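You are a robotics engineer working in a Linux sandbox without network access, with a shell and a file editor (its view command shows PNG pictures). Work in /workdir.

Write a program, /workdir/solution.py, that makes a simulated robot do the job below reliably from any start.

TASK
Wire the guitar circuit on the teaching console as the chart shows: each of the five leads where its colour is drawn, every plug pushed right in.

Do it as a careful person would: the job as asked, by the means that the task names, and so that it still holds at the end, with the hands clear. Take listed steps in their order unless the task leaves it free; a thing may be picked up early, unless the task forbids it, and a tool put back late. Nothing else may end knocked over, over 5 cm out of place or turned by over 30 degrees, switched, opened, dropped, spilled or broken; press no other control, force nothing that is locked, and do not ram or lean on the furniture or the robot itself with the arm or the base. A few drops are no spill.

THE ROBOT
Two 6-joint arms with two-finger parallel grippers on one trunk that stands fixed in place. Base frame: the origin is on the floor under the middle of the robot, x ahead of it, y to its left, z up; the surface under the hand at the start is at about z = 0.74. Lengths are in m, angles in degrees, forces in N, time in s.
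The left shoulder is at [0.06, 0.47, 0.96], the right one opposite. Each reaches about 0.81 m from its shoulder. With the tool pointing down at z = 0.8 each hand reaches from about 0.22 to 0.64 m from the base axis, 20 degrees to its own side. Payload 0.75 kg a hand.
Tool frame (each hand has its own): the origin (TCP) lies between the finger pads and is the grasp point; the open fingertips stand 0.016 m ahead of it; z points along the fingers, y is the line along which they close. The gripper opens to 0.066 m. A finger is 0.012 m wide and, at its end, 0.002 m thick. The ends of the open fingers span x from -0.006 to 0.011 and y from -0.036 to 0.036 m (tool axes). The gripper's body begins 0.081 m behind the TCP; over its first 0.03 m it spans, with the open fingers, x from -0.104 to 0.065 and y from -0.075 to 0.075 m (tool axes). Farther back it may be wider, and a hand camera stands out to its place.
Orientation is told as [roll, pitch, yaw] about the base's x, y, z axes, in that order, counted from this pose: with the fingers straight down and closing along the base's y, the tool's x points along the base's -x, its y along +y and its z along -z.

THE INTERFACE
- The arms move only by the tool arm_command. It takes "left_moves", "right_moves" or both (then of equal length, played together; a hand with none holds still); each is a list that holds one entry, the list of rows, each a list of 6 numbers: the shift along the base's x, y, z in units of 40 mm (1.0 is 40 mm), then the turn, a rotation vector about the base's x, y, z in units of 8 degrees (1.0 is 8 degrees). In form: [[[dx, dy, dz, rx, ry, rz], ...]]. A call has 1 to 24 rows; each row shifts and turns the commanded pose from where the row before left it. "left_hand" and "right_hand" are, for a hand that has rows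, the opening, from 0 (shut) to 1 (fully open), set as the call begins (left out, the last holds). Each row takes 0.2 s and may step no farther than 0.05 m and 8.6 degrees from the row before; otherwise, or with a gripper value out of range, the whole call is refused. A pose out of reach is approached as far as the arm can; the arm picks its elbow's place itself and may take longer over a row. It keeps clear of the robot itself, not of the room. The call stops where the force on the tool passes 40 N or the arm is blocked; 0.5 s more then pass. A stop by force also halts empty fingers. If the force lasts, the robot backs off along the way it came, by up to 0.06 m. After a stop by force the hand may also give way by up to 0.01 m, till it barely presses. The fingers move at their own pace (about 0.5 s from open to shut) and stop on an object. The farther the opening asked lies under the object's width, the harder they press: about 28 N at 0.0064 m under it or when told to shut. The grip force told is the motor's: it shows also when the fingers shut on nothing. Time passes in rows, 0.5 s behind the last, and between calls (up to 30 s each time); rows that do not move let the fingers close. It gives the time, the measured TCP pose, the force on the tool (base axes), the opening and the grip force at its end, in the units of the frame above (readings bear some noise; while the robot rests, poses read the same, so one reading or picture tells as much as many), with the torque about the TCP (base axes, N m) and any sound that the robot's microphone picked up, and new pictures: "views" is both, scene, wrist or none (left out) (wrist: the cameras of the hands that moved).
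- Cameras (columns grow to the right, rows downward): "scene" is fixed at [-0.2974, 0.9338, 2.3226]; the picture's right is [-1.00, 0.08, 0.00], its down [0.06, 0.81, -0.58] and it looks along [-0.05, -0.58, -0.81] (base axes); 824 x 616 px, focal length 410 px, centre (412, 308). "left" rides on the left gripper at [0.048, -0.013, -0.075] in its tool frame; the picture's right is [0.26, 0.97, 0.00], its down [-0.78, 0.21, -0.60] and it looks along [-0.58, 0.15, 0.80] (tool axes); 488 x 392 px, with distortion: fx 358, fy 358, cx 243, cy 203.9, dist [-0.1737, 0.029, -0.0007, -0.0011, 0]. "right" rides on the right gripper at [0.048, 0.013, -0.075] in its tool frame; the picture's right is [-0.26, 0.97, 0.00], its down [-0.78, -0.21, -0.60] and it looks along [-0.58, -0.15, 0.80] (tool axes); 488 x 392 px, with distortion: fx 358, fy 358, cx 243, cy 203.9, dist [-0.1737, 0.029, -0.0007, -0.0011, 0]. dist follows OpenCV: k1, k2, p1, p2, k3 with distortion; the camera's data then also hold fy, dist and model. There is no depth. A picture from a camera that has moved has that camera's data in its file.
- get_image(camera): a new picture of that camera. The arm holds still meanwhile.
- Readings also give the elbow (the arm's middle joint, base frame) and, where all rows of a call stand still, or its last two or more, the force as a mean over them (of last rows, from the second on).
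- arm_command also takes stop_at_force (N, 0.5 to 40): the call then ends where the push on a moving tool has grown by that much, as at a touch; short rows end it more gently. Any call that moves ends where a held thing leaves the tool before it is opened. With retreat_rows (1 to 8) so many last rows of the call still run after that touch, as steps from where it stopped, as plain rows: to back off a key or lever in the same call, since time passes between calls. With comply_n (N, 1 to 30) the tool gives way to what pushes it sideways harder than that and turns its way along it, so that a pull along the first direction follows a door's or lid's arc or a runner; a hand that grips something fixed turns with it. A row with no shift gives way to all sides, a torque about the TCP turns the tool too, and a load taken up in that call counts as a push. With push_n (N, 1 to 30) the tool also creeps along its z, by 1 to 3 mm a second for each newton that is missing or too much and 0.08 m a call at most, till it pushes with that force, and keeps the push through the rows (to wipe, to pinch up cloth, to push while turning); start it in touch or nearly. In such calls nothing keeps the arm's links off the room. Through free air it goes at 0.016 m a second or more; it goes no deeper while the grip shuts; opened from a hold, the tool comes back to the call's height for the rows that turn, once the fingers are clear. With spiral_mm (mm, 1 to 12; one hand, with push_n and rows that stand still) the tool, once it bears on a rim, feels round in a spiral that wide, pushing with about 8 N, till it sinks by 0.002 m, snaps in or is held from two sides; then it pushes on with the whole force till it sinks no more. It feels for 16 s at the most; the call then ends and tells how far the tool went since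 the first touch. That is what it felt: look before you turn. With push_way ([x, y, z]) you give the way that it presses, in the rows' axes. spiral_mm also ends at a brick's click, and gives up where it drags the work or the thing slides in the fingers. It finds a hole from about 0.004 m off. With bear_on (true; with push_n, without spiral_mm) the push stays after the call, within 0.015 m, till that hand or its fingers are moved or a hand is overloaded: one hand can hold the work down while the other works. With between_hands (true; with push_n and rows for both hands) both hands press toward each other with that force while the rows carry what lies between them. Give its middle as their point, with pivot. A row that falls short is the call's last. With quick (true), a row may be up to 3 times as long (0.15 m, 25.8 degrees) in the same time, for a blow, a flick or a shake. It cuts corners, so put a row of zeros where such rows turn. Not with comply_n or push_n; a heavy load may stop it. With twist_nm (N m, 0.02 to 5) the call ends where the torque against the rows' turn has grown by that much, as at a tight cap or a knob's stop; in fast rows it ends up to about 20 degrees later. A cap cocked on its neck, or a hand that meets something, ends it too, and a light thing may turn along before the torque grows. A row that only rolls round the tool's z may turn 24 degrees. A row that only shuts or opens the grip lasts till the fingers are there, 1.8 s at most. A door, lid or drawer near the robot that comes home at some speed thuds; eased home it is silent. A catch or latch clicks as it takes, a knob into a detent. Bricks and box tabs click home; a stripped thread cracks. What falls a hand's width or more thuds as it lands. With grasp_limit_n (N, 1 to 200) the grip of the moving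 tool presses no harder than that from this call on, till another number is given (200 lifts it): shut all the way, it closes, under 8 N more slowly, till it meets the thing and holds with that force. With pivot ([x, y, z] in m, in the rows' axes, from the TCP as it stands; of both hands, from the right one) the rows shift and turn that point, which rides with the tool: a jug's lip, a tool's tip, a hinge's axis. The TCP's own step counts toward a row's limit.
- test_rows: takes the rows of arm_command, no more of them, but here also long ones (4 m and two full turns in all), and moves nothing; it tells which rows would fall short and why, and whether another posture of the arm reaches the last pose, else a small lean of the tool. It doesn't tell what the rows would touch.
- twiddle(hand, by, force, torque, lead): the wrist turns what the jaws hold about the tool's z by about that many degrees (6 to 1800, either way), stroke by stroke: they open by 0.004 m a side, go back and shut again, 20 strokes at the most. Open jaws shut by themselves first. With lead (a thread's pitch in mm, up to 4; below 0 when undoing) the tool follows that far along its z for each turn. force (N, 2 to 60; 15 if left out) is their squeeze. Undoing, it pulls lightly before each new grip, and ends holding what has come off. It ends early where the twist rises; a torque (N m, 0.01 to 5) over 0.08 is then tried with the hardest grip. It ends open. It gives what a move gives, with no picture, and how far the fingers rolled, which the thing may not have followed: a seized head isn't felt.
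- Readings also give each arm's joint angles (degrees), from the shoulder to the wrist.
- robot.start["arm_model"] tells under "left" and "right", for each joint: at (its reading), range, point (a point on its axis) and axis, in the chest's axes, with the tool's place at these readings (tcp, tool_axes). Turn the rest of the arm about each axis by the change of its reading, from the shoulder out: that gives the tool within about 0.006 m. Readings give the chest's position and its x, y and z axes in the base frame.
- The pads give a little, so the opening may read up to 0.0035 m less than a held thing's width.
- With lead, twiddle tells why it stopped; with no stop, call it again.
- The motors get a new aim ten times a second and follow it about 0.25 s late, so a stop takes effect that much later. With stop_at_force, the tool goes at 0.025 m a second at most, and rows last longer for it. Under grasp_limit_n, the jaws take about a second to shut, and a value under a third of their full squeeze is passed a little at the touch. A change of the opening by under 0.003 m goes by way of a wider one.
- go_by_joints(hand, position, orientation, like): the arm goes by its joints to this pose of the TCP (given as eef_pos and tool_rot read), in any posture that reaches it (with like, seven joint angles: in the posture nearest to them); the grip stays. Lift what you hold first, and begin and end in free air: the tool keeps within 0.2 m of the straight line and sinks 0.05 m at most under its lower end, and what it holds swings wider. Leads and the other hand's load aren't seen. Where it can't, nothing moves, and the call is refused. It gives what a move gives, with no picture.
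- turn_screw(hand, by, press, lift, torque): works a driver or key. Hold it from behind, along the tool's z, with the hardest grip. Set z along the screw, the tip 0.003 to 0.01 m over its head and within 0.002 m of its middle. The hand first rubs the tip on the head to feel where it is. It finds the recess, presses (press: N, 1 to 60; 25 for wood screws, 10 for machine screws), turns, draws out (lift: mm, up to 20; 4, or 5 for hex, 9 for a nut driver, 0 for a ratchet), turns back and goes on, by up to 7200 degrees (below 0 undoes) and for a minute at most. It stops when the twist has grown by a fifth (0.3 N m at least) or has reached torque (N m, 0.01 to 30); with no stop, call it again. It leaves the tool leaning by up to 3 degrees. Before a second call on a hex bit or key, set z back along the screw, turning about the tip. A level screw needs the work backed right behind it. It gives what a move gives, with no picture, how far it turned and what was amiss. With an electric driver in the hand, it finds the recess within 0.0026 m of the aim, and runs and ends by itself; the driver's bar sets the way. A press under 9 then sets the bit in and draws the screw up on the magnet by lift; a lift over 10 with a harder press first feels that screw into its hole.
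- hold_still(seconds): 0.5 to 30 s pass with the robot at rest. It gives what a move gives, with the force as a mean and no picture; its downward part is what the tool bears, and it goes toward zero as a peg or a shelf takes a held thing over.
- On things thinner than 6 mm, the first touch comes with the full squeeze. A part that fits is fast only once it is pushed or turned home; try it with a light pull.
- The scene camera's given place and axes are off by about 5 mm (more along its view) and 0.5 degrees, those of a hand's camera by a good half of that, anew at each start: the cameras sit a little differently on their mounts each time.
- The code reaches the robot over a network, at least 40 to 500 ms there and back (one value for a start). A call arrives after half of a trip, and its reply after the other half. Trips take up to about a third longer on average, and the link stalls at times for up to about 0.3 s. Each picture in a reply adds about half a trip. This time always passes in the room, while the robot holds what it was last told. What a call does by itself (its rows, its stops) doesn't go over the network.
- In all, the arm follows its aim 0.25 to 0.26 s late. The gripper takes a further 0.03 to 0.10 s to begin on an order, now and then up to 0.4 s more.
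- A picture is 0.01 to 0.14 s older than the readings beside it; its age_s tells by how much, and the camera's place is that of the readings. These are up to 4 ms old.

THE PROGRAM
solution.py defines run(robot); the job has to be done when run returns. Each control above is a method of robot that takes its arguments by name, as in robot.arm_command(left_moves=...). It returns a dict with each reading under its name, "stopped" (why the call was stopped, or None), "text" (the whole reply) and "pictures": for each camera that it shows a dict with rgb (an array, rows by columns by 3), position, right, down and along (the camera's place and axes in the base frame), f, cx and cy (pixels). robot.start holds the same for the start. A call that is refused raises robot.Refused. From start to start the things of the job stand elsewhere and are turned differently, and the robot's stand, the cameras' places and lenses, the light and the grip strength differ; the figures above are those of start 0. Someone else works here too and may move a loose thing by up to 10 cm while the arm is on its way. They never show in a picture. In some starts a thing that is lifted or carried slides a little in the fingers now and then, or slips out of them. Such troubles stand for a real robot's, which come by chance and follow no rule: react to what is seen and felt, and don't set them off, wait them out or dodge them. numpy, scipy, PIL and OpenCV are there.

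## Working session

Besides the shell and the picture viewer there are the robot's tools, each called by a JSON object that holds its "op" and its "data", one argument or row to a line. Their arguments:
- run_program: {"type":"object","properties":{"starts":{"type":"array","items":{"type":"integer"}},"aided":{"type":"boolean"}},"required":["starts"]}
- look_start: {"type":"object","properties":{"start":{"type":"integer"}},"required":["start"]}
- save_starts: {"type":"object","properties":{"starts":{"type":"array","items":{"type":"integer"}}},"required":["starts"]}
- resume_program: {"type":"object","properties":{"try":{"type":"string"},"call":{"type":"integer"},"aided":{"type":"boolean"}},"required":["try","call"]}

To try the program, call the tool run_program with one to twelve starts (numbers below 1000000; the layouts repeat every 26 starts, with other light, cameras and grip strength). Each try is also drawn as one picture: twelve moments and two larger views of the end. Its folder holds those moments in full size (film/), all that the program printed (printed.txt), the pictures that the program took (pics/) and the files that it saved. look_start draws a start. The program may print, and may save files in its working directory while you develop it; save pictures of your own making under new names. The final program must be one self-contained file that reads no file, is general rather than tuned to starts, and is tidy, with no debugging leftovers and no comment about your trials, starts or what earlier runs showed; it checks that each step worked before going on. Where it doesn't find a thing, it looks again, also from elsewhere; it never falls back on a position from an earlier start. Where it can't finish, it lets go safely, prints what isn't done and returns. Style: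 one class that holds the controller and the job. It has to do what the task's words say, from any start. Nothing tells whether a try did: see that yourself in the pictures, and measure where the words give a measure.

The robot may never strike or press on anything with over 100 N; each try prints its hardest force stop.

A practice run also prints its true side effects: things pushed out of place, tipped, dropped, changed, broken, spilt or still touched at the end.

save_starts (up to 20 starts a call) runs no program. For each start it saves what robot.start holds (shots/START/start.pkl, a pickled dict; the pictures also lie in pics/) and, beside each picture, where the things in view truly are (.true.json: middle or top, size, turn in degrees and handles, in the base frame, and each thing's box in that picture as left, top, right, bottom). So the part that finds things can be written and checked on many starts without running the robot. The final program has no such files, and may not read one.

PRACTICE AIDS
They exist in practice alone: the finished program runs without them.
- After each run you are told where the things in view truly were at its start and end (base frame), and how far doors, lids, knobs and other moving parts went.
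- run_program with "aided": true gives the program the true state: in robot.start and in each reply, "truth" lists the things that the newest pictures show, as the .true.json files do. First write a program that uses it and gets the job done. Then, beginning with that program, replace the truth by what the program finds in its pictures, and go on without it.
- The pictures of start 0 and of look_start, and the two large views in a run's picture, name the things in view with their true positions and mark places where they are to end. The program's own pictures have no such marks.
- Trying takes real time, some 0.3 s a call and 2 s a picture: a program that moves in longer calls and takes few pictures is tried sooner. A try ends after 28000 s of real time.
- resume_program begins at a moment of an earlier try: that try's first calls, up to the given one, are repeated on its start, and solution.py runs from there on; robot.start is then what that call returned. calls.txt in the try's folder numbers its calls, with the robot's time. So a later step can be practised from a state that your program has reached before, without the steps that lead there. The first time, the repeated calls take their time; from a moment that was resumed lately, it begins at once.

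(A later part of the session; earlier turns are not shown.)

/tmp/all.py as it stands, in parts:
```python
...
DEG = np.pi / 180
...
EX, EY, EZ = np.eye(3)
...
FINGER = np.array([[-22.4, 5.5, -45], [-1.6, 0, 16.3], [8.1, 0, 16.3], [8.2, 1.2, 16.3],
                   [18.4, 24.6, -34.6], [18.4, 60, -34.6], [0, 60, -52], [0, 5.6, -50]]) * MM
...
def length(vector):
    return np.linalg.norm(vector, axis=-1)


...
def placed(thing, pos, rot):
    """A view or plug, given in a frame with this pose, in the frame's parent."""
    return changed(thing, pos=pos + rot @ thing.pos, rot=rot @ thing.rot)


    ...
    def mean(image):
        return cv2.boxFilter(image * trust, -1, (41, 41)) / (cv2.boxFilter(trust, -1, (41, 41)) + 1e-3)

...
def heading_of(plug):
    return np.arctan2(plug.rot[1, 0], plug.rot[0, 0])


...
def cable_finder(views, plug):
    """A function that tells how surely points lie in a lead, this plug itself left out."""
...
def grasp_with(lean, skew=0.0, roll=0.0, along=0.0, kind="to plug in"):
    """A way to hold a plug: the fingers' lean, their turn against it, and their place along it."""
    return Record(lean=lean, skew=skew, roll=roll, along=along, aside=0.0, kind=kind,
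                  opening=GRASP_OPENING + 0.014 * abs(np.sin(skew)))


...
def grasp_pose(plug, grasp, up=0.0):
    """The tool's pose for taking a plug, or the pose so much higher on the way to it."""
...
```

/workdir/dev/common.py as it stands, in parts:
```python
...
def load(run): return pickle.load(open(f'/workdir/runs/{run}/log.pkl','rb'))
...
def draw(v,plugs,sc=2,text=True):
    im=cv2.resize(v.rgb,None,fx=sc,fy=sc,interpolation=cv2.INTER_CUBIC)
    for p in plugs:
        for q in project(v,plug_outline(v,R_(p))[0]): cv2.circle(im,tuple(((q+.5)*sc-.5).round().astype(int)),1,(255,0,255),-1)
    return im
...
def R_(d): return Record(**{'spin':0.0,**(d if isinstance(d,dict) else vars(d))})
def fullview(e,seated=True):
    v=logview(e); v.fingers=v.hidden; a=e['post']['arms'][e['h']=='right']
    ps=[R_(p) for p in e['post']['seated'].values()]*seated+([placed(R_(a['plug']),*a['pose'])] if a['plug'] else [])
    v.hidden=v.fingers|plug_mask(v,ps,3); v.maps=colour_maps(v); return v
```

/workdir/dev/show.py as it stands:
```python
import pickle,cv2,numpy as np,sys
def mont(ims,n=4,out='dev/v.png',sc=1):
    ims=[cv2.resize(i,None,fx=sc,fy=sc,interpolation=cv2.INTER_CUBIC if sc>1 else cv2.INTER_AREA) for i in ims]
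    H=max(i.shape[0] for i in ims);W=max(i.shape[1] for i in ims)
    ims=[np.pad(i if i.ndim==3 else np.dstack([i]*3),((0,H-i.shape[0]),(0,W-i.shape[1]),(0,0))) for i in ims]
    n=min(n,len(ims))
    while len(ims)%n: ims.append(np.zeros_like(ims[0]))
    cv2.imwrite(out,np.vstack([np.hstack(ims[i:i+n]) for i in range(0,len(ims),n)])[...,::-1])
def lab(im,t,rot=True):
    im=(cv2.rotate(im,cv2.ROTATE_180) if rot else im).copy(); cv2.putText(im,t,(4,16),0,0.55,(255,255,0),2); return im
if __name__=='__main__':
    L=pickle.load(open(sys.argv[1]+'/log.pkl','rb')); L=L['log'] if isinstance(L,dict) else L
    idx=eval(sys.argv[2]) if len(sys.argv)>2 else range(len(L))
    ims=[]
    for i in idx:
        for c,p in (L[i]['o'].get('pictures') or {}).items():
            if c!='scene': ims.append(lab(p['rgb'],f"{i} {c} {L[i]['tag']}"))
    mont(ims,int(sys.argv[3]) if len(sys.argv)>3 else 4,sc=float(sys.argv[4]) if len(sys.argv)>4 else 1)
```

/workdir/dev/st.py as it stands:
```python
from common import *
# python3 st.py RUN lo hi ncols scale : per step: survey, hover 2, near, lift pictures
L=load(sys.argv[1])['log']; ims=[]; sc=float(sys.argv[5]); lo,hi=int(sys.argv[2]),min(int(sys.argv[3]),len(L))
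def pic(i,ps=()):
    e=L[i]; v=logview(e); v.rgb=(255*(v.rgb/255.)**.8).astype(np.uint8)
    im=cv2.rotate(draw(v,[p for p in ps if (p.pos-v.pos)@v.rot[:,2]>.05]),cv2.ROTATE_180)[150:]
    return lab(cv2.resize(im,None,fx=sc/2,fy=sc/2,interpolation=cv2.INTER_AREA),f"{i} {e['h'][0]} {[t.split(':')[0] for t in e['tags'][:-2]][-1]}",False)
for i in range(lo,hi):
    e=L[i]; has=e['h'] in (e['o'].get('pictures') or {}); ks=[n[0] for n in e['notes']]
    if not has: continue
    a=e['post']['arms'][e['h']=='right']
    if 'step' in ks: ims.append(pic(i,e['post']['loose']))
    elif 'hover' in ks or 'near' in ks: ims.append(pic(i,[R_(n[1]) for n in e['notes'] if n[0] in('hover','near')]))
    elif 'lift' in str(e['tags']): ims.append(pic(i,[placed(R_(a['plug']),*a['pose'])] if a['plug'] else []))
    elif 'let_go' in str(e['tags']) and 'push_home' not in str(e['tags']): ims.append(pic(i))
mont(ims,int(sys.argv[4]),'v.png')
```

View /workdir/dev/v.png

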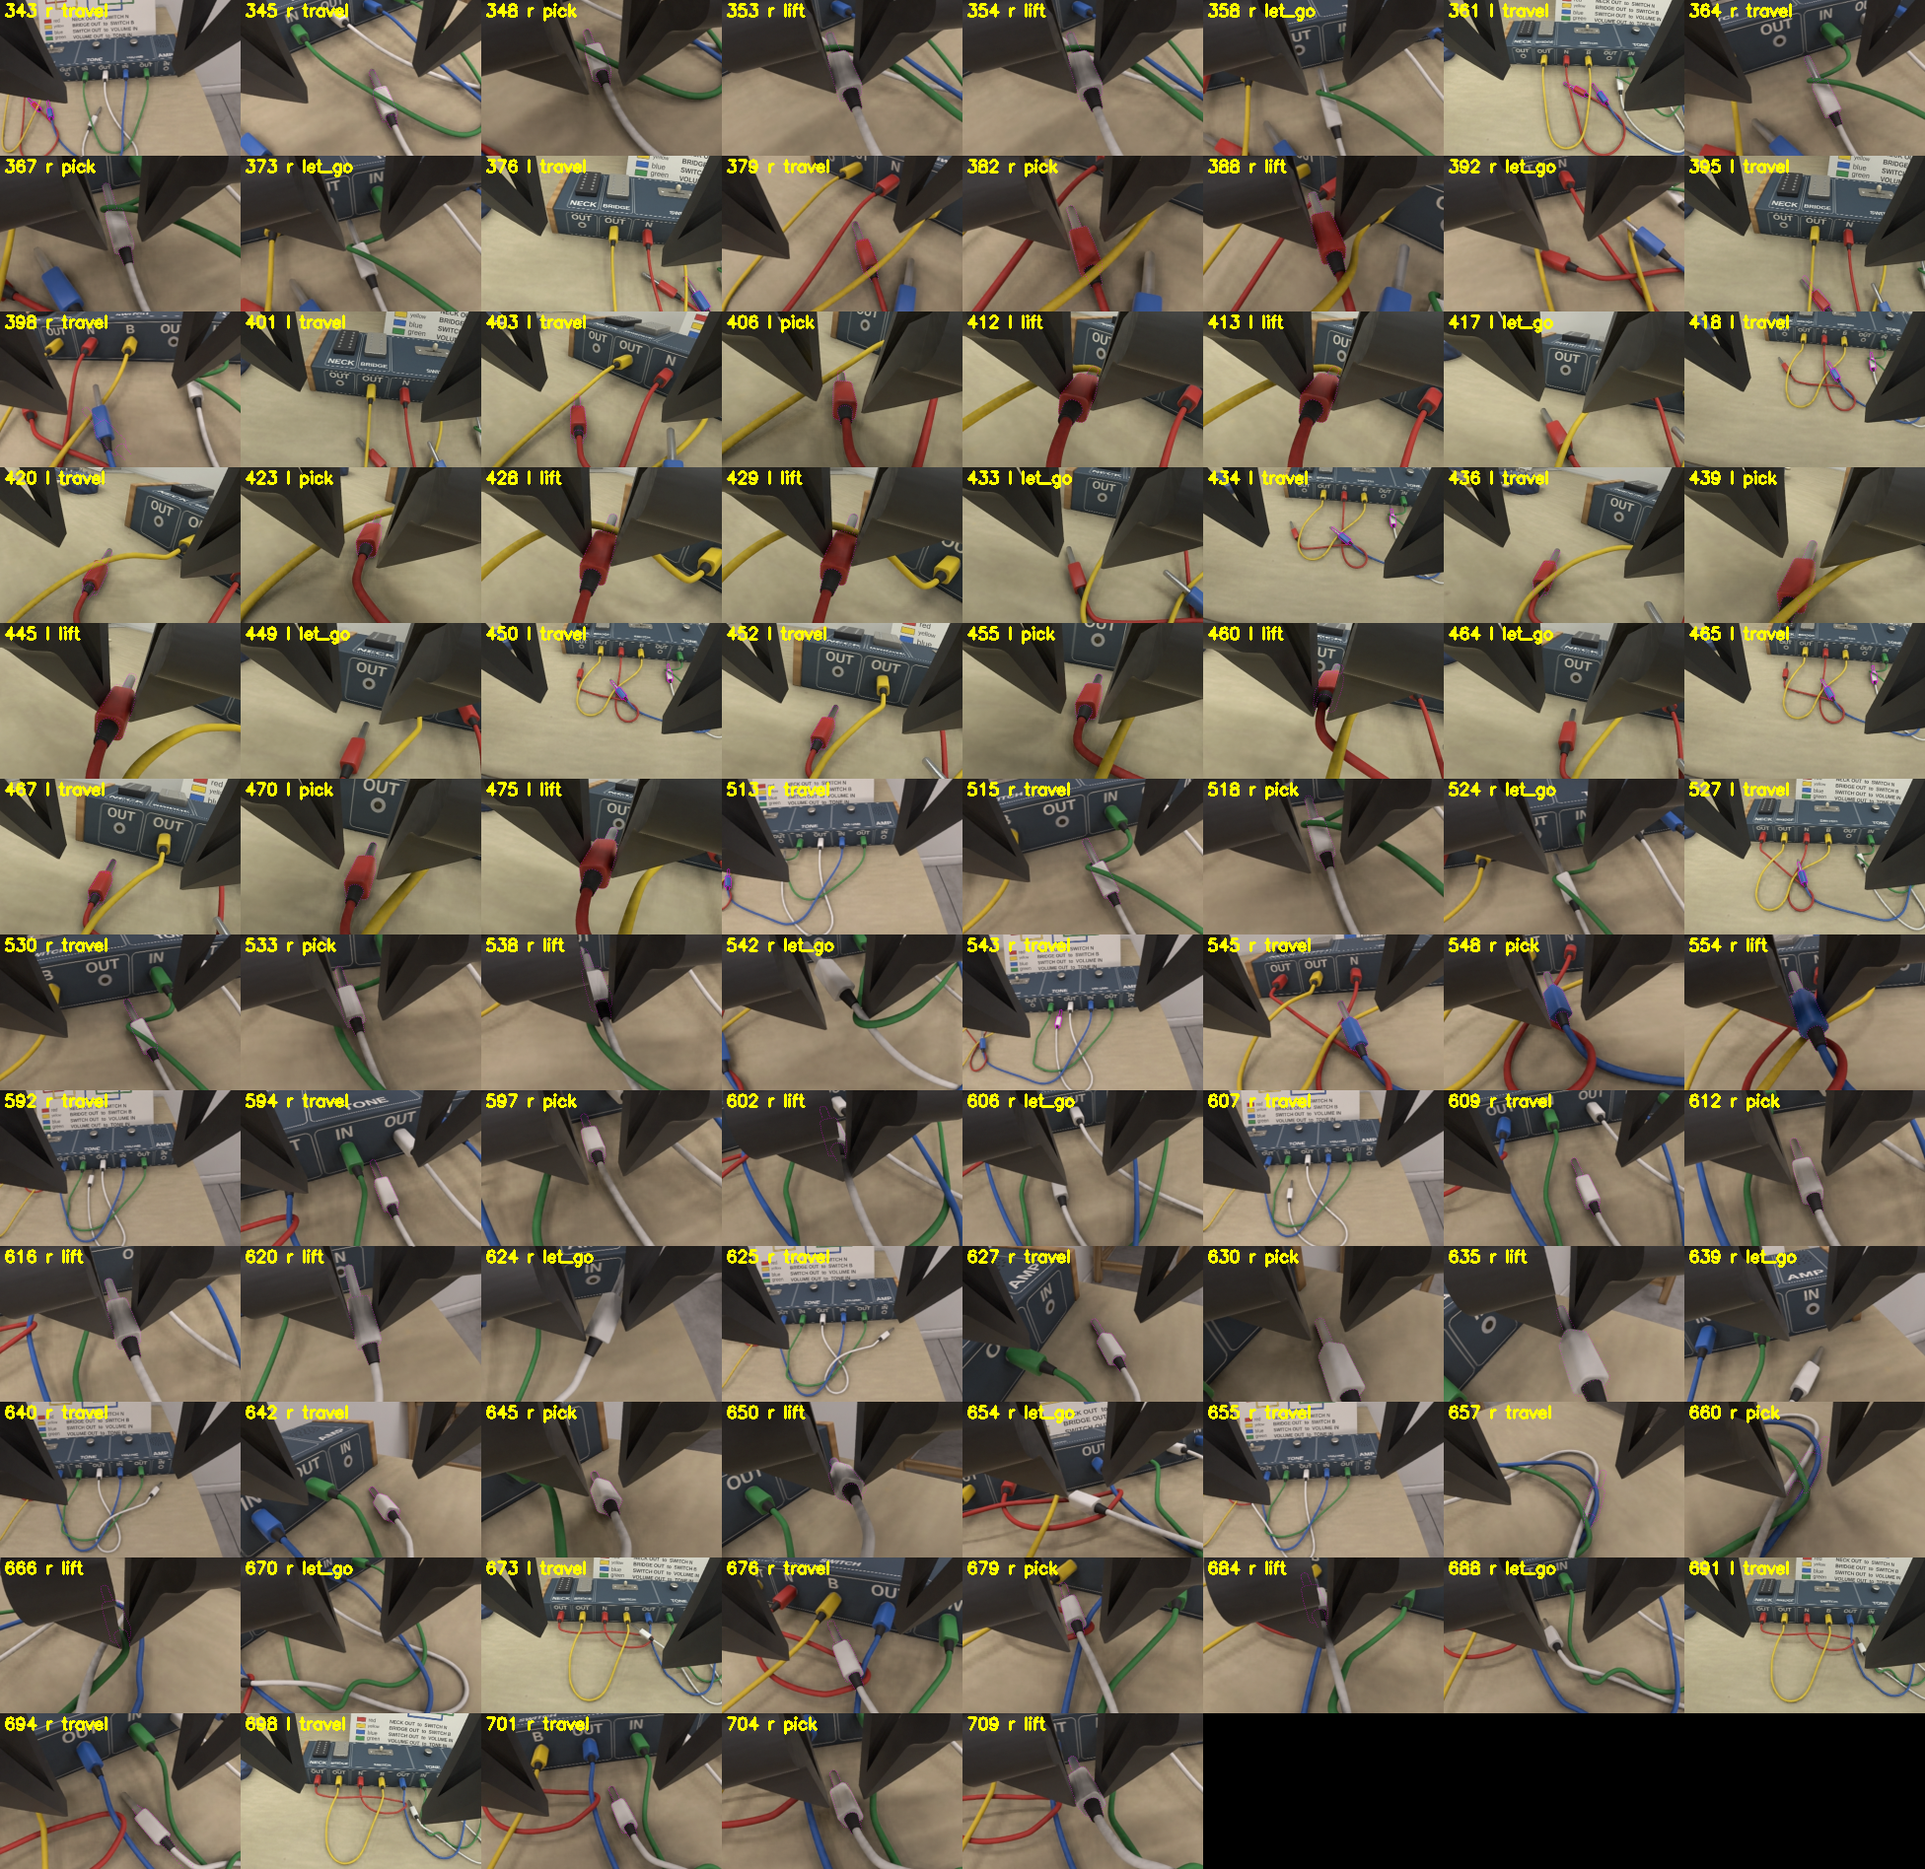

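```bash
cd /workdir/dev; for s in 0 1 5 15 21 2 3 4; do echo "== $s"; cat ../runs/024_start$s/printed.txt | tr '\n' ' ' | cut -c1-900; echo; done; python3 st.py 024_start0 350 570 8 .45
```

```text
== 0
9 lY3 56 lY1 106 rW9 154 rG8 201 rW6 247 rB7 295 rG5   303: the fingers did not get a clean hold of the green plug 306 rG5 357 lR0   366: the red plug slipped out 369 lB4   370: the left arm cannot reach its goal 371 lR0 418 lR2 465 lB4   466: the left arm cannot reach its goal 467 lB~ 485 lB~ 504 rB~ 519 rB~ 538 rB~ 555 lB4 | 10 1407 

== 1
9 lY3 61 lY1 111 rW6 157 rB7 205 rG5 252 rG8   262: a cable is caught on the green plug 268 rB4 317 rW9 365 lR0 414 rR2 463 rG~ 481 rG8 | 10 1342 

== 5
9 lY3 56 lY1 103 rG5 151 rG8 200 rW6 247 rB7 295 rR2 344 rW9   354: a cable is caught on the white plug 362 rW9   372: the fingers did not get a clean hold of the white plug 377 rR~ 396 rB4   399: the blue plug is no longer there 402 lR0   413: a cable is caught on the red plug 419 lR0   429: a cable is caught on the red plug 435 lR~ 451 lR~ 466 lR0 514 rW~   523: the fingers did not get a clean hold of the white plug 528 rW~ 544 rB4 593 rW~ 608 rW9   619: the white plug sits badly between the fingers 626 rW~ 641 rW~ 656 rW~ 674 rW~ 692 rW~   695: the white plug is no longer there 699 rW9 | 10 2154 

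== 15
9 lY3 57 lY1 105 rG5 152 rG8 205 rB4 254 rW6 301 rW9 351 lR0 400 rR2 450 rB7   459: the fingers did not get a clean hold of the blue plug 462 rB7 | 10 1199 

== 21
9 rG5 55 rG8 101 lY3 166 lR0 212 lY1 263 rW6 308 rW9 355 rB7 405 lR2 453 lB~ 472 rB4 522 rR~ 541 lR2 | 10 1452 

== 2
9 lY3 59 lY1 113 rG5 159 rG8 205 rW9 253 lR0 302 lR2 350 rB7 399 rB4 447 rW6 | 10 1159 

== 3
9 lY3 58 lY1 109 rW9 155 rW6 202 rB7 250 rG5 300 rG8 350 lR0 397 lR2   406: the fingers did not get a clean hold of the red plug 411 rR~   420: the fingers did not get a clean hold of the red plug 425 rR~   431: the right arm cannot reach its goal 436 rB4   447: the fingers did not get a clean hold of the blue plug 452 lB~ 468 lB4 521 rR~   525: the right arm was stopped 530 rR~   535: the right arm was stopped Not done: the red plug is not right in socket 3 from the left. | 9 1494 

== 4
9 rG5 55 rG8 104 lY3 151 lY1 198 rW6 247 lR0 296 rW9 343 rB7 393 lB4 441 lR2 | 10 1206 
```

View /workdir/dev/v.png

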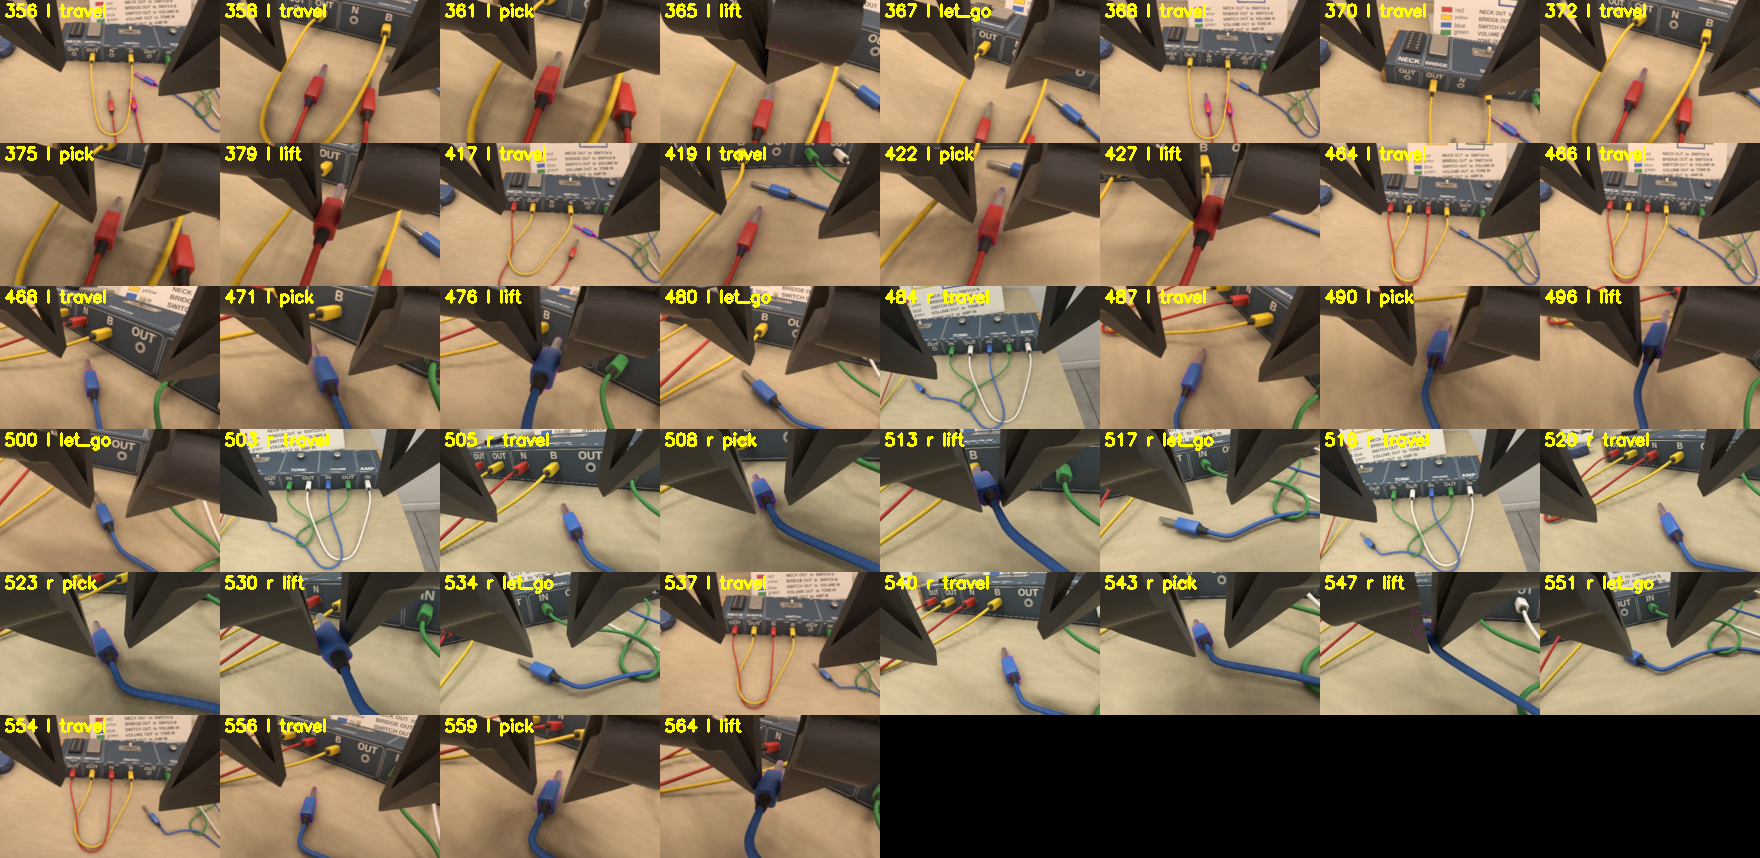

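```bash
cd /workdir/dev; cat > pk.py <<'E'
from common import *
# per pick: landing, hindrance, outcome
def picks(run):
    L=load(run)['log']; out=[]
    for i,e in enumerate(L):
        for n in e['notes']:
            if n[0]=='hover':
                j=max(k for k in range(i) if e['h'] in (L[k]['o'].get('pictures') or {}))
                out.append((L,j,i,R_(n[1])))
    return out
if __name__=='__main__':
  for run in sys.argv[1:]:
    fails={int(l.split(':')[0].split()[-1]):l.split(':')[1].strip() for l in open(f'../runs/{run}/printed.txt') if ': the' in l and 'Not done' not in l or ': a ' in l}
    for L,j,i,p in picks(run):
        land=[n for n in L[i]['notes'] if n[0]=='landing']
        if not land: continue
        vs=[fullview(L[j]),fullview(L[i])]; f=cable_finder(vs,p)
        def hind(along,ups,sides):
            g=grasp_with(30*DEG,along=along)
            ends=np.vstack([np.linspace(FINGER[1],FINGER[2],5)+s*EY for s in sides])
            return f(np.array([pos+ends@rot.T for pos,rot in (grasp_pose(p,g,u) for u in ups)])).max(0).mean()
        h=hind(0,(0.002,.006,.01),(-.011,-.008,.008,.011)); t=hind(0,(.012,.015),np.linspace(-.011,.011,7))
        k=next((k for k in range(i,min(i+14,len(L))) if 'close_on' in str(L[k]['tags'])),None)
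        w=L[k]['o'][L[k]['h']+'_width']*1e3 if k else -1
        fl=[v[:38] for q,v in fails.items() if i<q<i+17]
        if h>.1 or t>.1 or fl or abs(land[0][1])>4 or p.pos[2]>.008:
            print(run[9:],i,p.colour[0],(p.pos*1e3).round(),round(heading_of(p)/DEG),f'h{h:.2f} t{t:.2f} land {land[0][1]:.0f} {land[0][2]:.0f} {land[0][3]} w{w:.1f}',*fl)
E
python3 pk.py 024_start0 024_start1 024_start5 024_start15 024_start21 024_start2 024_start3 024_start4 | sed 's/  */ /g'
```

```text
0 248 b [-75. -13. 6.] -2 h0.30 t0.03 land 0 5 [ 0.63 14.99 0. ] w11.9
0 296 g [-122. -256. 6.] -9 h0.00 t0.00 land 0 0 [0. 0. 0.] w0.0 the fingers did not get a clean hold o
0 358 r [-148. 137. 6.] 8 h0.00 t0.00 land 0 0 [0. 0. 0.] w12.1 the red plug slipped out the left arm cannot reach its goal
0 468 b [-69. 37. 6.] 57 h0.29 t0.16 land 0 -5 [ -4.01 -33.3 0. ] w12.1
0 487 b [-120. 49. 6.] 52 h0.08 t0.03 land -21 -5 [ 2.45 -21.07 0. ] w12.3
0 505 b [-97. 26. 6.] 33 h0.26 t0.11 land -21 -5 [0. 0. 0.] w12.4
0 520 b [-151. 21. 6.] 48 h0.21 t0.02 land -12 0 [11.23 -9.94 0. ] w13.5
0 540 b [-135. 6. 10.] 34 h0.28 t0.02 land -36 -5 [0. 0. 0.] w3.2
0 556 b [-134. 31. 6.] 30 h0.29 t0.11 land -6 -5 [0. 0. 0.] w11.9
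1 158 b [-76. -17. 6.] 16 h0.15 t0.04 land -12 0 [-28.83 -8.29 0. ] w11.7
1 253 g [ -83. -277. 6.] -53 h0.00 t0.00 land 0 0 [ 2.89 21.01 0. ] w11.8 a cable is caught on the green plug
1 269 b [-62. 53. 6.] 38 h0.45 t0.19 land -24 0 [-50.13 -57.76 0. ] w11.9
1 415 r [-87. 99. 6.] 7 h0.23 t0.31 land -24 0 [-57.62 -22.48 0. ] w12.0
1 464 g [-31. -83. 16.] 60 h0.31 t0.25 land -36 13 [-22.31 -39.08 0. ] w2.4
1 483 g [-99. 24. 6.] 25 h0.49 t0.29 land -36 0 [0. 0. 0.] w11.9
5 248 b [-137. -15. 6.] 0 h0.11 t0.03 land 0 5 [0. 0. 0.] w11.7
5 345 w [-136. -56. 6.] -21 h0.14 t0.34 land -24 0 [0. 0. 0.] w11.7 a cable is caught on the white plug
5 364 w [-77. 13. 19.] -2 h0.05 t0.07 land -12 0 [-75.41 -12.75 0. ] w0.0 the fingers did not get a clean hold o
5 379 r [-87. 106. 6.] 57 h0.06 t0.04 land 6 0 [ 4.24 -20.78 0. ] w11.8
5 403 r [-113. 176. 6.] 45 h0.00 t0.00 land -6 0 [-10.64 -31.81 0. ] w11.6 a cable is caught on the red plug
5 420 r [-104. 227. 6.] 36 h0.07 t0.18 land -24 0 [0. 0. 0.] w13.0 a cable is caught on the red plug
5 436 r [-136. 247. 6.] 29 h0.35 t0.23 land 18 0 [-7.18 13.17 0. ] w12.0
5 452 r [-81. 240. 6.] -3 h0.00 t0.00 land -21 0 [ -0.66 -14.99 0. ] w6.5
5 515 w [-71. 9. 16.] 4 h0.19 t0.29 land -24 0 [0. 0. 0.] w0.1 the fingers did not get a clean hold o
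5 530 w [-61. 4. 12.] 9 h0.17 t0.33 land -18 -9 [0. 0. 0.] w6.7
5 545 b [-119. 144. 19.] 18 h0.47 t0.07 land -24 -5 [-14.29 -4.56 0. ] w12.9
5 594 w [-44. -48. 6.] -5 h0.00 t0.00 land -34 0 [0. 0. 0.] w2.7
5 609 w [-103. -42. 6.] 1 h0.00 t0.00 land 0 0 [0. 0. 0.] w12.0 the white plug sits badly between the 
5 627 w [ -62. -239. 10.] -48 h0.00 t0.00 land 28 0 [0. 0. 0.] w4.6
5 642 w [ -64. -221. 10.] -37 h0.00 t0.00 land 0 0 [0. 0. 0.] w13.2
5 657 w [-192. -24. 6.] -144 h0.09 t0.22 land -30 -9 [-8.85 12.11 0. ] w3.2
5 676 w [-65. 44. 29.] 41 h0.25 t0.16 land -34 -5 [ 9.93 -11.24 0. ] w2.7
5 701 w [-89. 8. 12.] 5 h0.00 t0.00 land 0 0 [0. 0. 0.] w13.2
15 207 b [-65. 19. 6.] -14 h0.33 t0.16 land -12 -5 [0. 0. 0.] w12.1
15 401 r [-63. 88. 6.] 5 h0.00 t0.10 land 0 -9 [-28.57 -17.58 0. ] w11.9
15 451 b [-63. -41. 6.] -48 h0.31 t0.32 land -24 0 [-38.91 65.85 0. ] w6.9 the fingers did not get a clean hold o
15 463 b [-64. -47. 6.] -51 h0.09 t0.03 land -12 -5 [-58.54 49.22 0. ] w12.2
21 309 w [ -95. -167. 6.] -7 h0.23 t0.14 land 12 0 [0. 0. 0.] w11.8
21 356 b [-129. -53. 6.] -10 h0.22 t0.08 land -12 5 [-41.83 22.36 0. ] w11.7
21 454 b [-42. 126. 32.] -10 h0.48 t0.07 land -34 0 [-73.78 13.46 0. ] w3.4
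21 474 b [-123. 49. 14.] -7 h0.48 t0.10 land -18 -5 [0. 0. 0.] w11.9
21 524 r [-85. 69. 21.] 95 h0.00 t0.01 land -18 0 [ 1.33 -14.94 0. ] w2.9
21 542 r [-113. 26. 6.] -13 h0.34 t0.26 land -18 0 [0. 0. 0.] w13.0
2 351 b [-70. -9. 6.] -6 h0.22 t0.06 land -12 5 [-14.91 1.62 0. ] w11.9
2 400 b [-62. 42. 6.] 27 h0.42 t0.20 land -18 0 [-46.96 -6.72 0. ] w11.8
2 448 w [-84. -33. 6.] 27 h0.11 t0.29 land 0 0 [0. 0. 0.] w11.9
3 203 b [-136. -33. 6.] 1 h0.28 t0.10 land -12 -5 [ 0.33 -15. 0. ] w11.8
3 251 g [-141. -242. 6.] -40 h0.24 t0.18 land -36 -5 [-11.47 9.67 0. ] w11.7
3 301 g [ -74. -327. 6.] -63 h0.05 t0.03 land -12 -5 [-13.32 -6.9 0. ] w12.0
3 398 r [-109. 78. 6.] 50 h0.12 t0.06 land -30 -13 [-50.16 -36.18 0. ] w5.2 the fingers did not get a clean hold o
3 412 r [-78. 98. 6.] 54 h0.53 t0.49 land -36 9 [-12.07 8.91 0. ] w5.4 the fingers did not get a clean hold o
3 427 r [-64. 130. 6.] 70 h0.16 t0.08 land 18 0 [ -5.09 -14.11 0. ] w-1.0 the right arm cannot reach its goal
3 438 b [-51. 113. 6.] 34 h0.74 t0.27 land -36 -9 [-8.46 12.39 0. ] w3.1 the fingers did not get a clean hold o
3 453 b [-33. 130. 6.] 40 h0.63 t0.22 land 18 13 [0. 0. 0.] w11.7
3 469 b [-156. 122. 6.] 65 h0.59 t0.50 land 18 0 [13.54 -6.45 0. ] w11.8
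3 522 r [-9. 62. 6.] 82 h0.00 t0.00 land -30 0 [ -4.16 -29.71 0. ] w-1.0 the right arm was stopped the right arm was stopped
3 532 r [-11. 62. 6.] 80 h0.00 t0.00 land -36 13 [ 9.53 -32.16 0. ] w-1.0 the right arm was stopped
4 344 b [-97. -19. 6.] 4 h0.32 t0.06 land -12 0 [-1.15 14.96 0. ] w11.9
4 394 b [-101. 31. 6.] 20 h0.26 t0.08 land 0 -5 [0. 0. 0.] w11.6
```

```bash
cd /workdir/dev; python3 lg.py 024_start0 "range(294,316)" | cut -c1-200; cat sv.py; python3 sv.py "[('024_start0',[295,296,299,304,305,307,310])]" 4 .8
```

```text
294 r look_from/travel [ 1. -1. -4.] 65.6    | socket 5 None ; socket 6 -0.3 ; socket 7 0.8 ; socket 8 -2.0 ; socket 9 0.1 ; step green 5
295 r examine/travel [2. 2. 3.] 65.6    | 
296 r examine/travel [-3. -5.  1.] 65.6    | hover green [-122.17 -256.29    6.5 ] r[ 0.    0.   -8.92] b0.99 s0.71 ; landing 0.0 0.0 [0. 0. 0.]
297 r take/pick [ 4.  5. -2.] 0.0    | 
298 r take/pick [-6. -5.  6.] 0.0    | 
299 r take/pick [-2. -2. -4.] 19.7    | near green [-137.15 -258.8     4.94] r[ -0.68   0.01 -20.12] b0.16 s0.00
300 r take/pick [-4. -4.  6.] 20.0    | 
301 r take/pick [-15.  -7.  18.] 20.6    | grasp [-2.6  1.7  3.6]
302 r pick/close_on [-13.  -9.  16.] 0.0    | 
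303 r recover/let_go [-1.  1.  2.] 22.6    | 
304 r recover/let_go [ 4.  3. -4.] 23.3    | 
305 r look_from/travel [-2. -7. -3.] 65.7    | socket 5 None ; socket 6 -0.2 ; socket 7 -1.1 ; socket 8 -0.9 ; socket 9 -0.0 ; step green 5
306 r examine/travel [-3. -4.  2.] 65.7    | 
307 r examine/travel [-5. -6.  0.] 65.7    | hover green [-106.61 -295.86    6.5 ] r[  0.     0.   -48.22] b0.96 s0.69 ; landing 0.0 0.0 [-51.16  34.75   0.  ]
308 r take/pick [ 5.  7. -3.] 0.0    | 
309 r take/pick [2. 2. 3.] 0.0    | 
310 r take/pick [-4. -5.  2.] 19.7    | near green [-106.08 -296.89    5.99] r[ -1.72   0.02 -48.13] b0.94 s0.64
311 r take/pick [1. 1. 2.] 19.7    | 
312 r take/pick [-6. -5.  6.] 19.5    | grasp [-1.4 -0.8  1. ]
313 r pick/close_on [-5. -4.  6.] 11.9   T[ 439. -263.  746.] -48 90 | 
314 r pick/lift [ 4.  3. -4.] 11.9   T[ 389. -226.  749.] -48 90 | 
315 r pick/lift [ 4.  5. -4.] 11.9   T[ 389. -228.  799.] -48 89 | held green [ 3.22 -0.63 14.57] r[ 0.41  0.65 -0.24] b0.86 s0.91
from common import *
# python3 sv.py "[('RUN',[idx])]" ncols scale
ims=[]
for r,idx in eval(sys.argv[1]):
    L=load(r)['log']
    for i in idx:
        e=L[i]; v=logview(e); v.rgb=(255*(v.rgb/255.)**.8).astype(np.uint8)
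        ps=list(L[i-1]['post']['seated'].values()) if len(sys.argv)>4 else []
        im=cv2.rotate(draw(v,[p for p in ps if (p.pos-v.pos)@v.rot[:,2]>.05]),cv2.ROTATE_180); sc=float(sys.argv[3])/2
        ims.append(lab(cv2.resize(im,None,fx=sc,fy=sc,interpolation=cv2.INTER_AREA),f"{r[4:]} {i} {e['h'][0]}",False))
mont(ims,int(sys.argv[2]),'v.png')
```

View /workdir/dev/v.png

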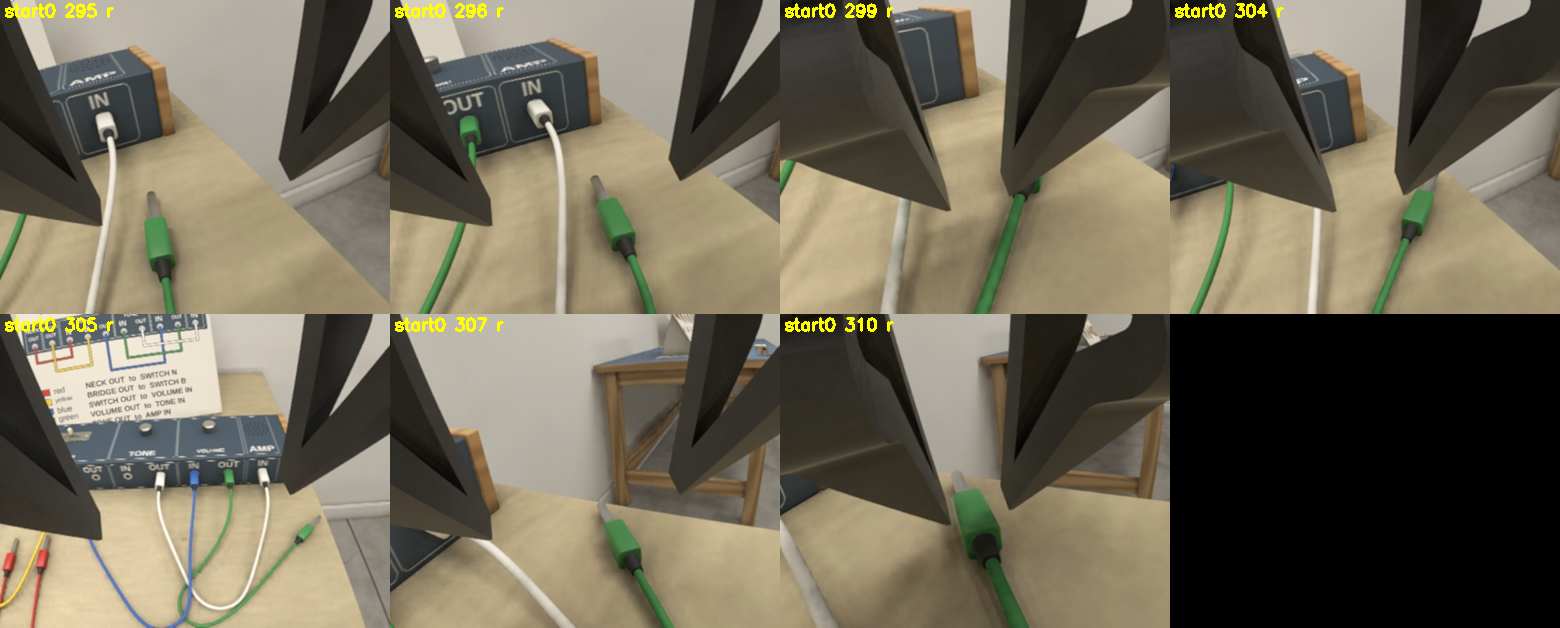

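```bash
cd /workdir/dev; cat > t10.py <<'E'
from pk import *
for run in sys.argv[1:]:
    for L,j,i,p in picks(run):
        k=next((k for k in range(i,min(i+14,len(L))) if 'close_on' in str(L[k]['tags'])),None)
        if not k: continue
        n=[n[1] for e in L[i:k] for n in e['notes'] if n[0]=='near']
        if not n: continue
        n=R_(n[0]); w=L[k]['o'][L[k]['h']+'_width']*1e3; g=[n[1] for e in L[i:k] for n in e['notes'] if n[0]=='grasp'][0]
        land=[n for n in L[i]['notes'] if n[0]=='landing'][0]
        if n.barrel<.55 or length(n.pos-p.pos)>.004 or g[2]>.0028 or w<1: print(run[9:],i,p.colour[0],'z',round(p.pos[2]*1e3),'land',round(land[1]),f'b{p.barrel:.2f} near b{n.barrel:.2f} s{n.sleeve:.2f}',((n.pos-p.pos)*1e3).round(),'g',(g*1e3).round(1),np.round(L[k-1]['o'][L[k]['h']+'_force']),f'w{w:.1f}')
E
python3 t10.py 024_start0 024_start1 024_start5 024_start15 024_start21 024_start2 024_start3 024_start4 | sed 's/  */ /g'
```

```text
0 296 g z 6 land 0 b0.99 near b0.16 s0.00 [-15. -3. -2.] g [-2.6 1.7 3.6] [-15. -7. 18.] w0.0
0 505 b z 6 land -21 b0.90 near b0.93 s0.72 [ 6. 3. -1.] g [0.2 0.2 0.8] [ -7. -11. 3.] w12.4
0 520 b z 6 land -12 b0.95 near b0.97 s0.60 [ 3. 3. -0.] g [0.2 0.1 1. ] [-6. -9. 3.] w13.5
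1 464 g z 16 land -36 b0.69 near b0.23 s0.53 [ 1. 1. -0.] g [-0.3 -0.4 -0.3] [-5. -4. 4.] w2.4
5 364 w z 19 land -12 b0.85 near b0.83 s0.88 [-0. -1. -1.] g [-0.7 -1. -1.1] [-7. -5. 2.] w0.0Traceback (most recent call last):
  File "/workdir/dev/t10.py", line 9, in <module>
    land=[n for n in L[i]['notes'] if n[0]=='landing'][0]
         ~~~~~~~~~~~~~~~~~~~~~~~~~~~~~~~~~~~~~~~~~~~~~^^^
IndexError: list index out of range
```

```bash
cd /workdir/dev; sed -i "s/land=\[n for n in L\[i\]\['notes'\] if n\[0\]=='landing'\]\[0\]/land=([n for n in L[i]['notes'] if n[0]=='landing']+[[0,99]])[0]/" t10.py; python3 t10.py 024_start5 024_start15 024_start21 024_start2 024_start3 024_start4 | sed 's/  */ /g'; python3 lg.py 024_start5 "[363,364,365,366,367,368,369,370,371]" | cut -c1-170; python3 sv.py "[('024_start5',[363,364,367,373,515,518,524,619])]" 4 .8
```

```text
5 364 w z 19 land -12 b0.85 near b0.83 s0.88 [-0. -1. -1.] g [-0.7 -1. -1.1] [-7. -5. 2.] w0.0
5 398 b z 6 land 99 b0.15 near b0.96 s0.70 [21. 97. -1.] g [-4.2 -4. 0.9] [ 4. -14. -1.] w11.6
5 403 r z 6 land -6 b1.00 near b0.96 s0.70 [ 4. 4. -1.] g [-4.2 -4. 0.9] [ 4. -14. -1.] w11.6
5 515 w z 16 land -24 b0.84 near b0.74 s0.71 [-1. -2. -1.] g [-0.5 -0.1 -1. ] [-8. -5. 1.] w0.1
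5 530 w z 12 land -18 b0.83 near b0.50 s0.59 [-0. 3. -0.] g [1.9 1.1 1.2] [3. 2. 3.] w6.7
5 657 w z 6 land -30 b0.44 near b0.36 s0.51 [12. 4. -2.] g [3.7 1.3 5. ] [11. 9. 3.] w3.2
15 451 b z 6 land -24 b0.76 near b0.36 s0.65 [ 0. -1. 0.] g [-10.8 14.1 0.7] [-12. 2. 5.] w6.9
21 454 b z 32 land -34 b0.53 near b0.01 s0.74 [0. 1. 0.] g [-0.7 0.9 -1.5] [-6. 7. 2.] w3.4
21 524 r z 21 land -18 b0.98 near b0.50 s0.80 [ 0. 1. -1.] g [-1.3 0.5 0.5] [-5. -4. 3.] w2.9
363 r examine/travel [-6. -6.  1.] 65.9    | 
364 r examine/travel [-7. -7.  0.] 65.9    | hover white [-76.59  12.92  19.4 ] r[ -4.56 -16.29  -2.32] b0.85 s0.87 ; landing -12.0 0.0 [-75.41 -12.75   0.  ]
365 r take/pick [ 7.  7. -3.] 0.0    | 
366 r take/pick [-5. -5.  2.] 0.0    | 
367 r take/pick [-6. -7.  1.] 19.8    | near white [-76.81  12.35  18.59] r[ -3.38 -16.35  -2.37] b0.83 s0.88
368 r take/pick [-3. -2.  3.] 19.8    | 
369 r take/pick [-4. -3.  2.] 19.8    | 
370 r take/pick [-7. -5.  2.] 19.8    | grasp [-0.7 -1.  -1.1]
371 r pick/close_on [-8. -6.  4.] 0.0    | Traceback (most recent call last):
  File "/workdir/dev/sv.py", line 7, in <module>
    e=L[i]; v=logview(e); v.rgb=(255*(v.rgb/255.)**.8).astype(np.uint8)
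              ~~~~~~~^^^
  File "/workdir/dev/common.py", line 14, in logview
    h=h or e['h']; a=e['post']['arms'][h=='right']; v=mkview(e['o']['pictures'][h]); v.pos=a['cam']; v.rot=a['camrot']; v.hidden=finger_mask(v,e['o'][h+'_width']); return placed(v,*a['pose'])
                                                             ~~~~~~~~~~~~~~~~~~^^^
KeyError: 'right'
```

```bash
cd /workdir/dev; python3 lg.py 024_start5 "range(614,622)" | cut -c1-190;  python3 lg.py 024_start15 "range(450,462)" | cut -c1-190; python3 sv.py "[('024_start5',[363,364,367,373,616,618]),('024_start15',[451,454])]" 4 .8
```

```text
614 r take/pick [-8. -7.  6.] 20.3    | grasp [-0.9 -0.2  0.4]
615 r pick/close_on [-8. -5.  5.] 12.0   T[ 448. -202.  747.] 1 91 | 
616 r pick/lift [-1. -2. -5.] 12.0   T[ 450. -201.  797.] 1 91 | held white [ 0.78 -0.18 12.94] r[  1.29 -17.81   0.06] b0.55 s0.94
617 r plug_in/bring_tip [ 7.  2. -2.] 12.1   T[ 452. -407.  806.] 0 108 | 
618 r approach/bring_tip [-5. -0.  2.] 12.1   T[ 462. -409.  785.] 0 106 | held white [ 1.1  -0.15 12.73] r[ -1.62 -35.68   1.68] b0.42 s0.97
619 r recover/lift [ 6.  1. -4.] 12.1   T[ 454. -409.  792.] 0 107 | 
620 r recover/lift [ 4. -1. -5.] 12.1   T[ 451. -409.  801.] 0 107 | 
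621 r lay_down/bring_tip [-8. -1.  0.] 12.0   T[ 473. -400.  795.] 0 89 | 
450 r examine/travel [-7. -6.  1.] 65.4    | 
451 r examine/travel [-9. -6.  1.] 65.4    | hover blue [-63.22 -41.06   6.5 ] r[  0.     0.   -48.11] b0.76 s0.59 ; landing -24.0 0.0 [-38.91  65.85   0.  ]
452 r take/pick [ 9.  8. -1.] 0.0    | 
453 r take/pick [2. 2. 2.] 0.0    | 
454 r take/pick [-1. -1.  2.] 26.7    | near blue [-62.74 -41.81   6.79] r[  0.79  -0.45 -47.31] b0.36 s0.65
455 r take/pick [2. 2. 3.] 26.7    | 
456 r take/pick [-1.  1.  6.] 26.7    | 
457 r take/pick [-12.   2.   5.] 25.5    | grasp [-10.8  14.1   0.7]
458 r pick/close_on [-5.  2.  1.] 6.9    | 
459 r recover/let_go [-7.  2.  6.] 20.3    | 
460 r recover/let_go [-1. -0. -4.] 23.0    | 
461 r look_from/travel [5. 4. 2.] 66.0    | socket 5 -1.6 ; socket 6 -0.8 ; socket 7 None ; socket 8 -2.5 ; socket 9 0.3 ; step blue 7
```

View /workdir/dev/v.png

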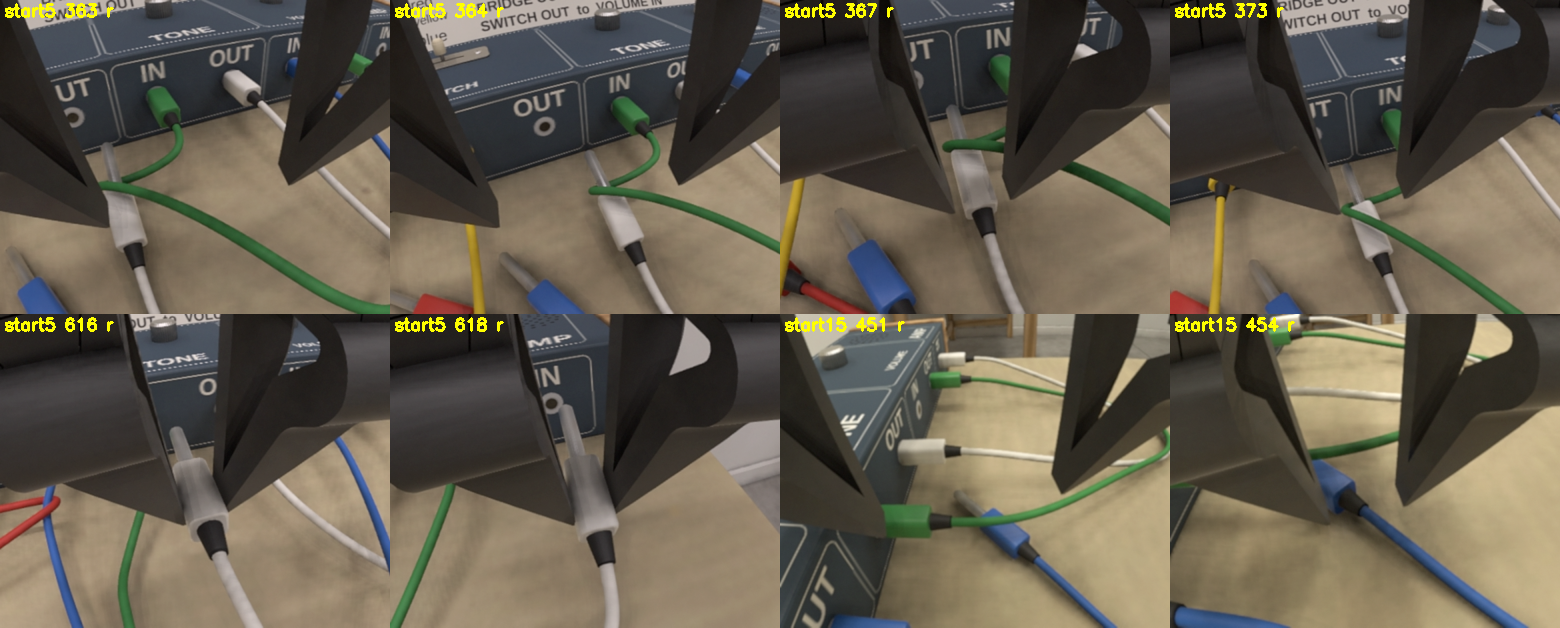

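```bash
cd /workdir/dev; cat > t11.py <<'E'
from common import *
ims=[]
for run in sys.argv[1:]:
    L=load(run)['log']; rows={}
    for i,e in enumerate(L):
        for n in e['notes']:
            if n[0]=='held':
                p=R_(n[1]); a=e['post']['arms'][e['h']=='right']; q=placed(p,*a['pose']); ee=np.array(e['o'][e['h']+'_eef_pos'])
                T=[t for t in e['o'].get('truth',[]) if t['name']==p.colour+' plug' and length(t['centre']-ee)<.045]
                if T: rows.setdefault(p.colour,[]).append((i,np.degrees(np.arcsin(q.rot[2,0]))+(T[0]['tilt']-90),p.barrel,p.sleeve))
    r=np.array(rows['white']); o=np.array(sum((v for k,v in rows.items() if k!='white'),[]))
    print(run,'white err',np.percentile(r[:,1],[0,50,100]).round(),'b',np.percentile(r[:,2],[0,50]).round(2),'other',np.percentile(o[:,1],[0,50,100]).round(),np.percentile(o[:,2],[0,50]).round(2))
    i=int(r[r[:,2].argmin(),0]); v=fullview(L[i]); a=L[i]['post']['arms'][L[i]['h']=='right']
    im=draw(v,[placed(R_(a['plug']),*a['pose'])],1); m=cv2.cvtColor((v.maps['white']*255).astype(np.uint8),cv2.COLOR_GRAY2RGB)
    ims.append(lab(cv2.rotate(np.hstack([m[40:290,170:300],im[40:290,170:300]]),cv2.ROTATE_180),f'{run[9:]} {i}',False))
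mont(ims,4,'v.png')
E
python3 t11.py 024_start0 024_start1 024_start5 024_start15 024_start21 024_start2 024_start3 024_start4
```

```text
024_start0 white err [-2. -1.  3.] b [0.53 0.6 ] other [-4. -1.  7.] [0.81 0.93]
024_start1 white err [-3. -1.  2.] b [0.52 0.56] other [-3. -1.  3.] [0.82 0.95]
024_start5 white err [-23.  -1.  33.] b [0.42 0.57] other [-12.  -1.  28.] [0.71 0.89]
024_start15 white err [-3. -1.  1.] b [0.49 0.59] other [-4. -1.  5.] [0.81 0.94]
024_start21 white err [-3. -0.  1.] b [0.64 0.69] other [-4. -1.  8.] [0.79 0.95]
024_start2 white err [-1. -1.  0.] b [0.57 0.63] other [-4. -1.  3.] [0.76 0.94]
024_start3 white err [-2. -1.  1.] b [0.53 0.64] other [-3. -1. 33.] [0.68 0.95]
024_start4 white err [-3. -1.  2.] b [0.57 0.7 ] other [-3. -1.  3.] [0.78 0.91]
```

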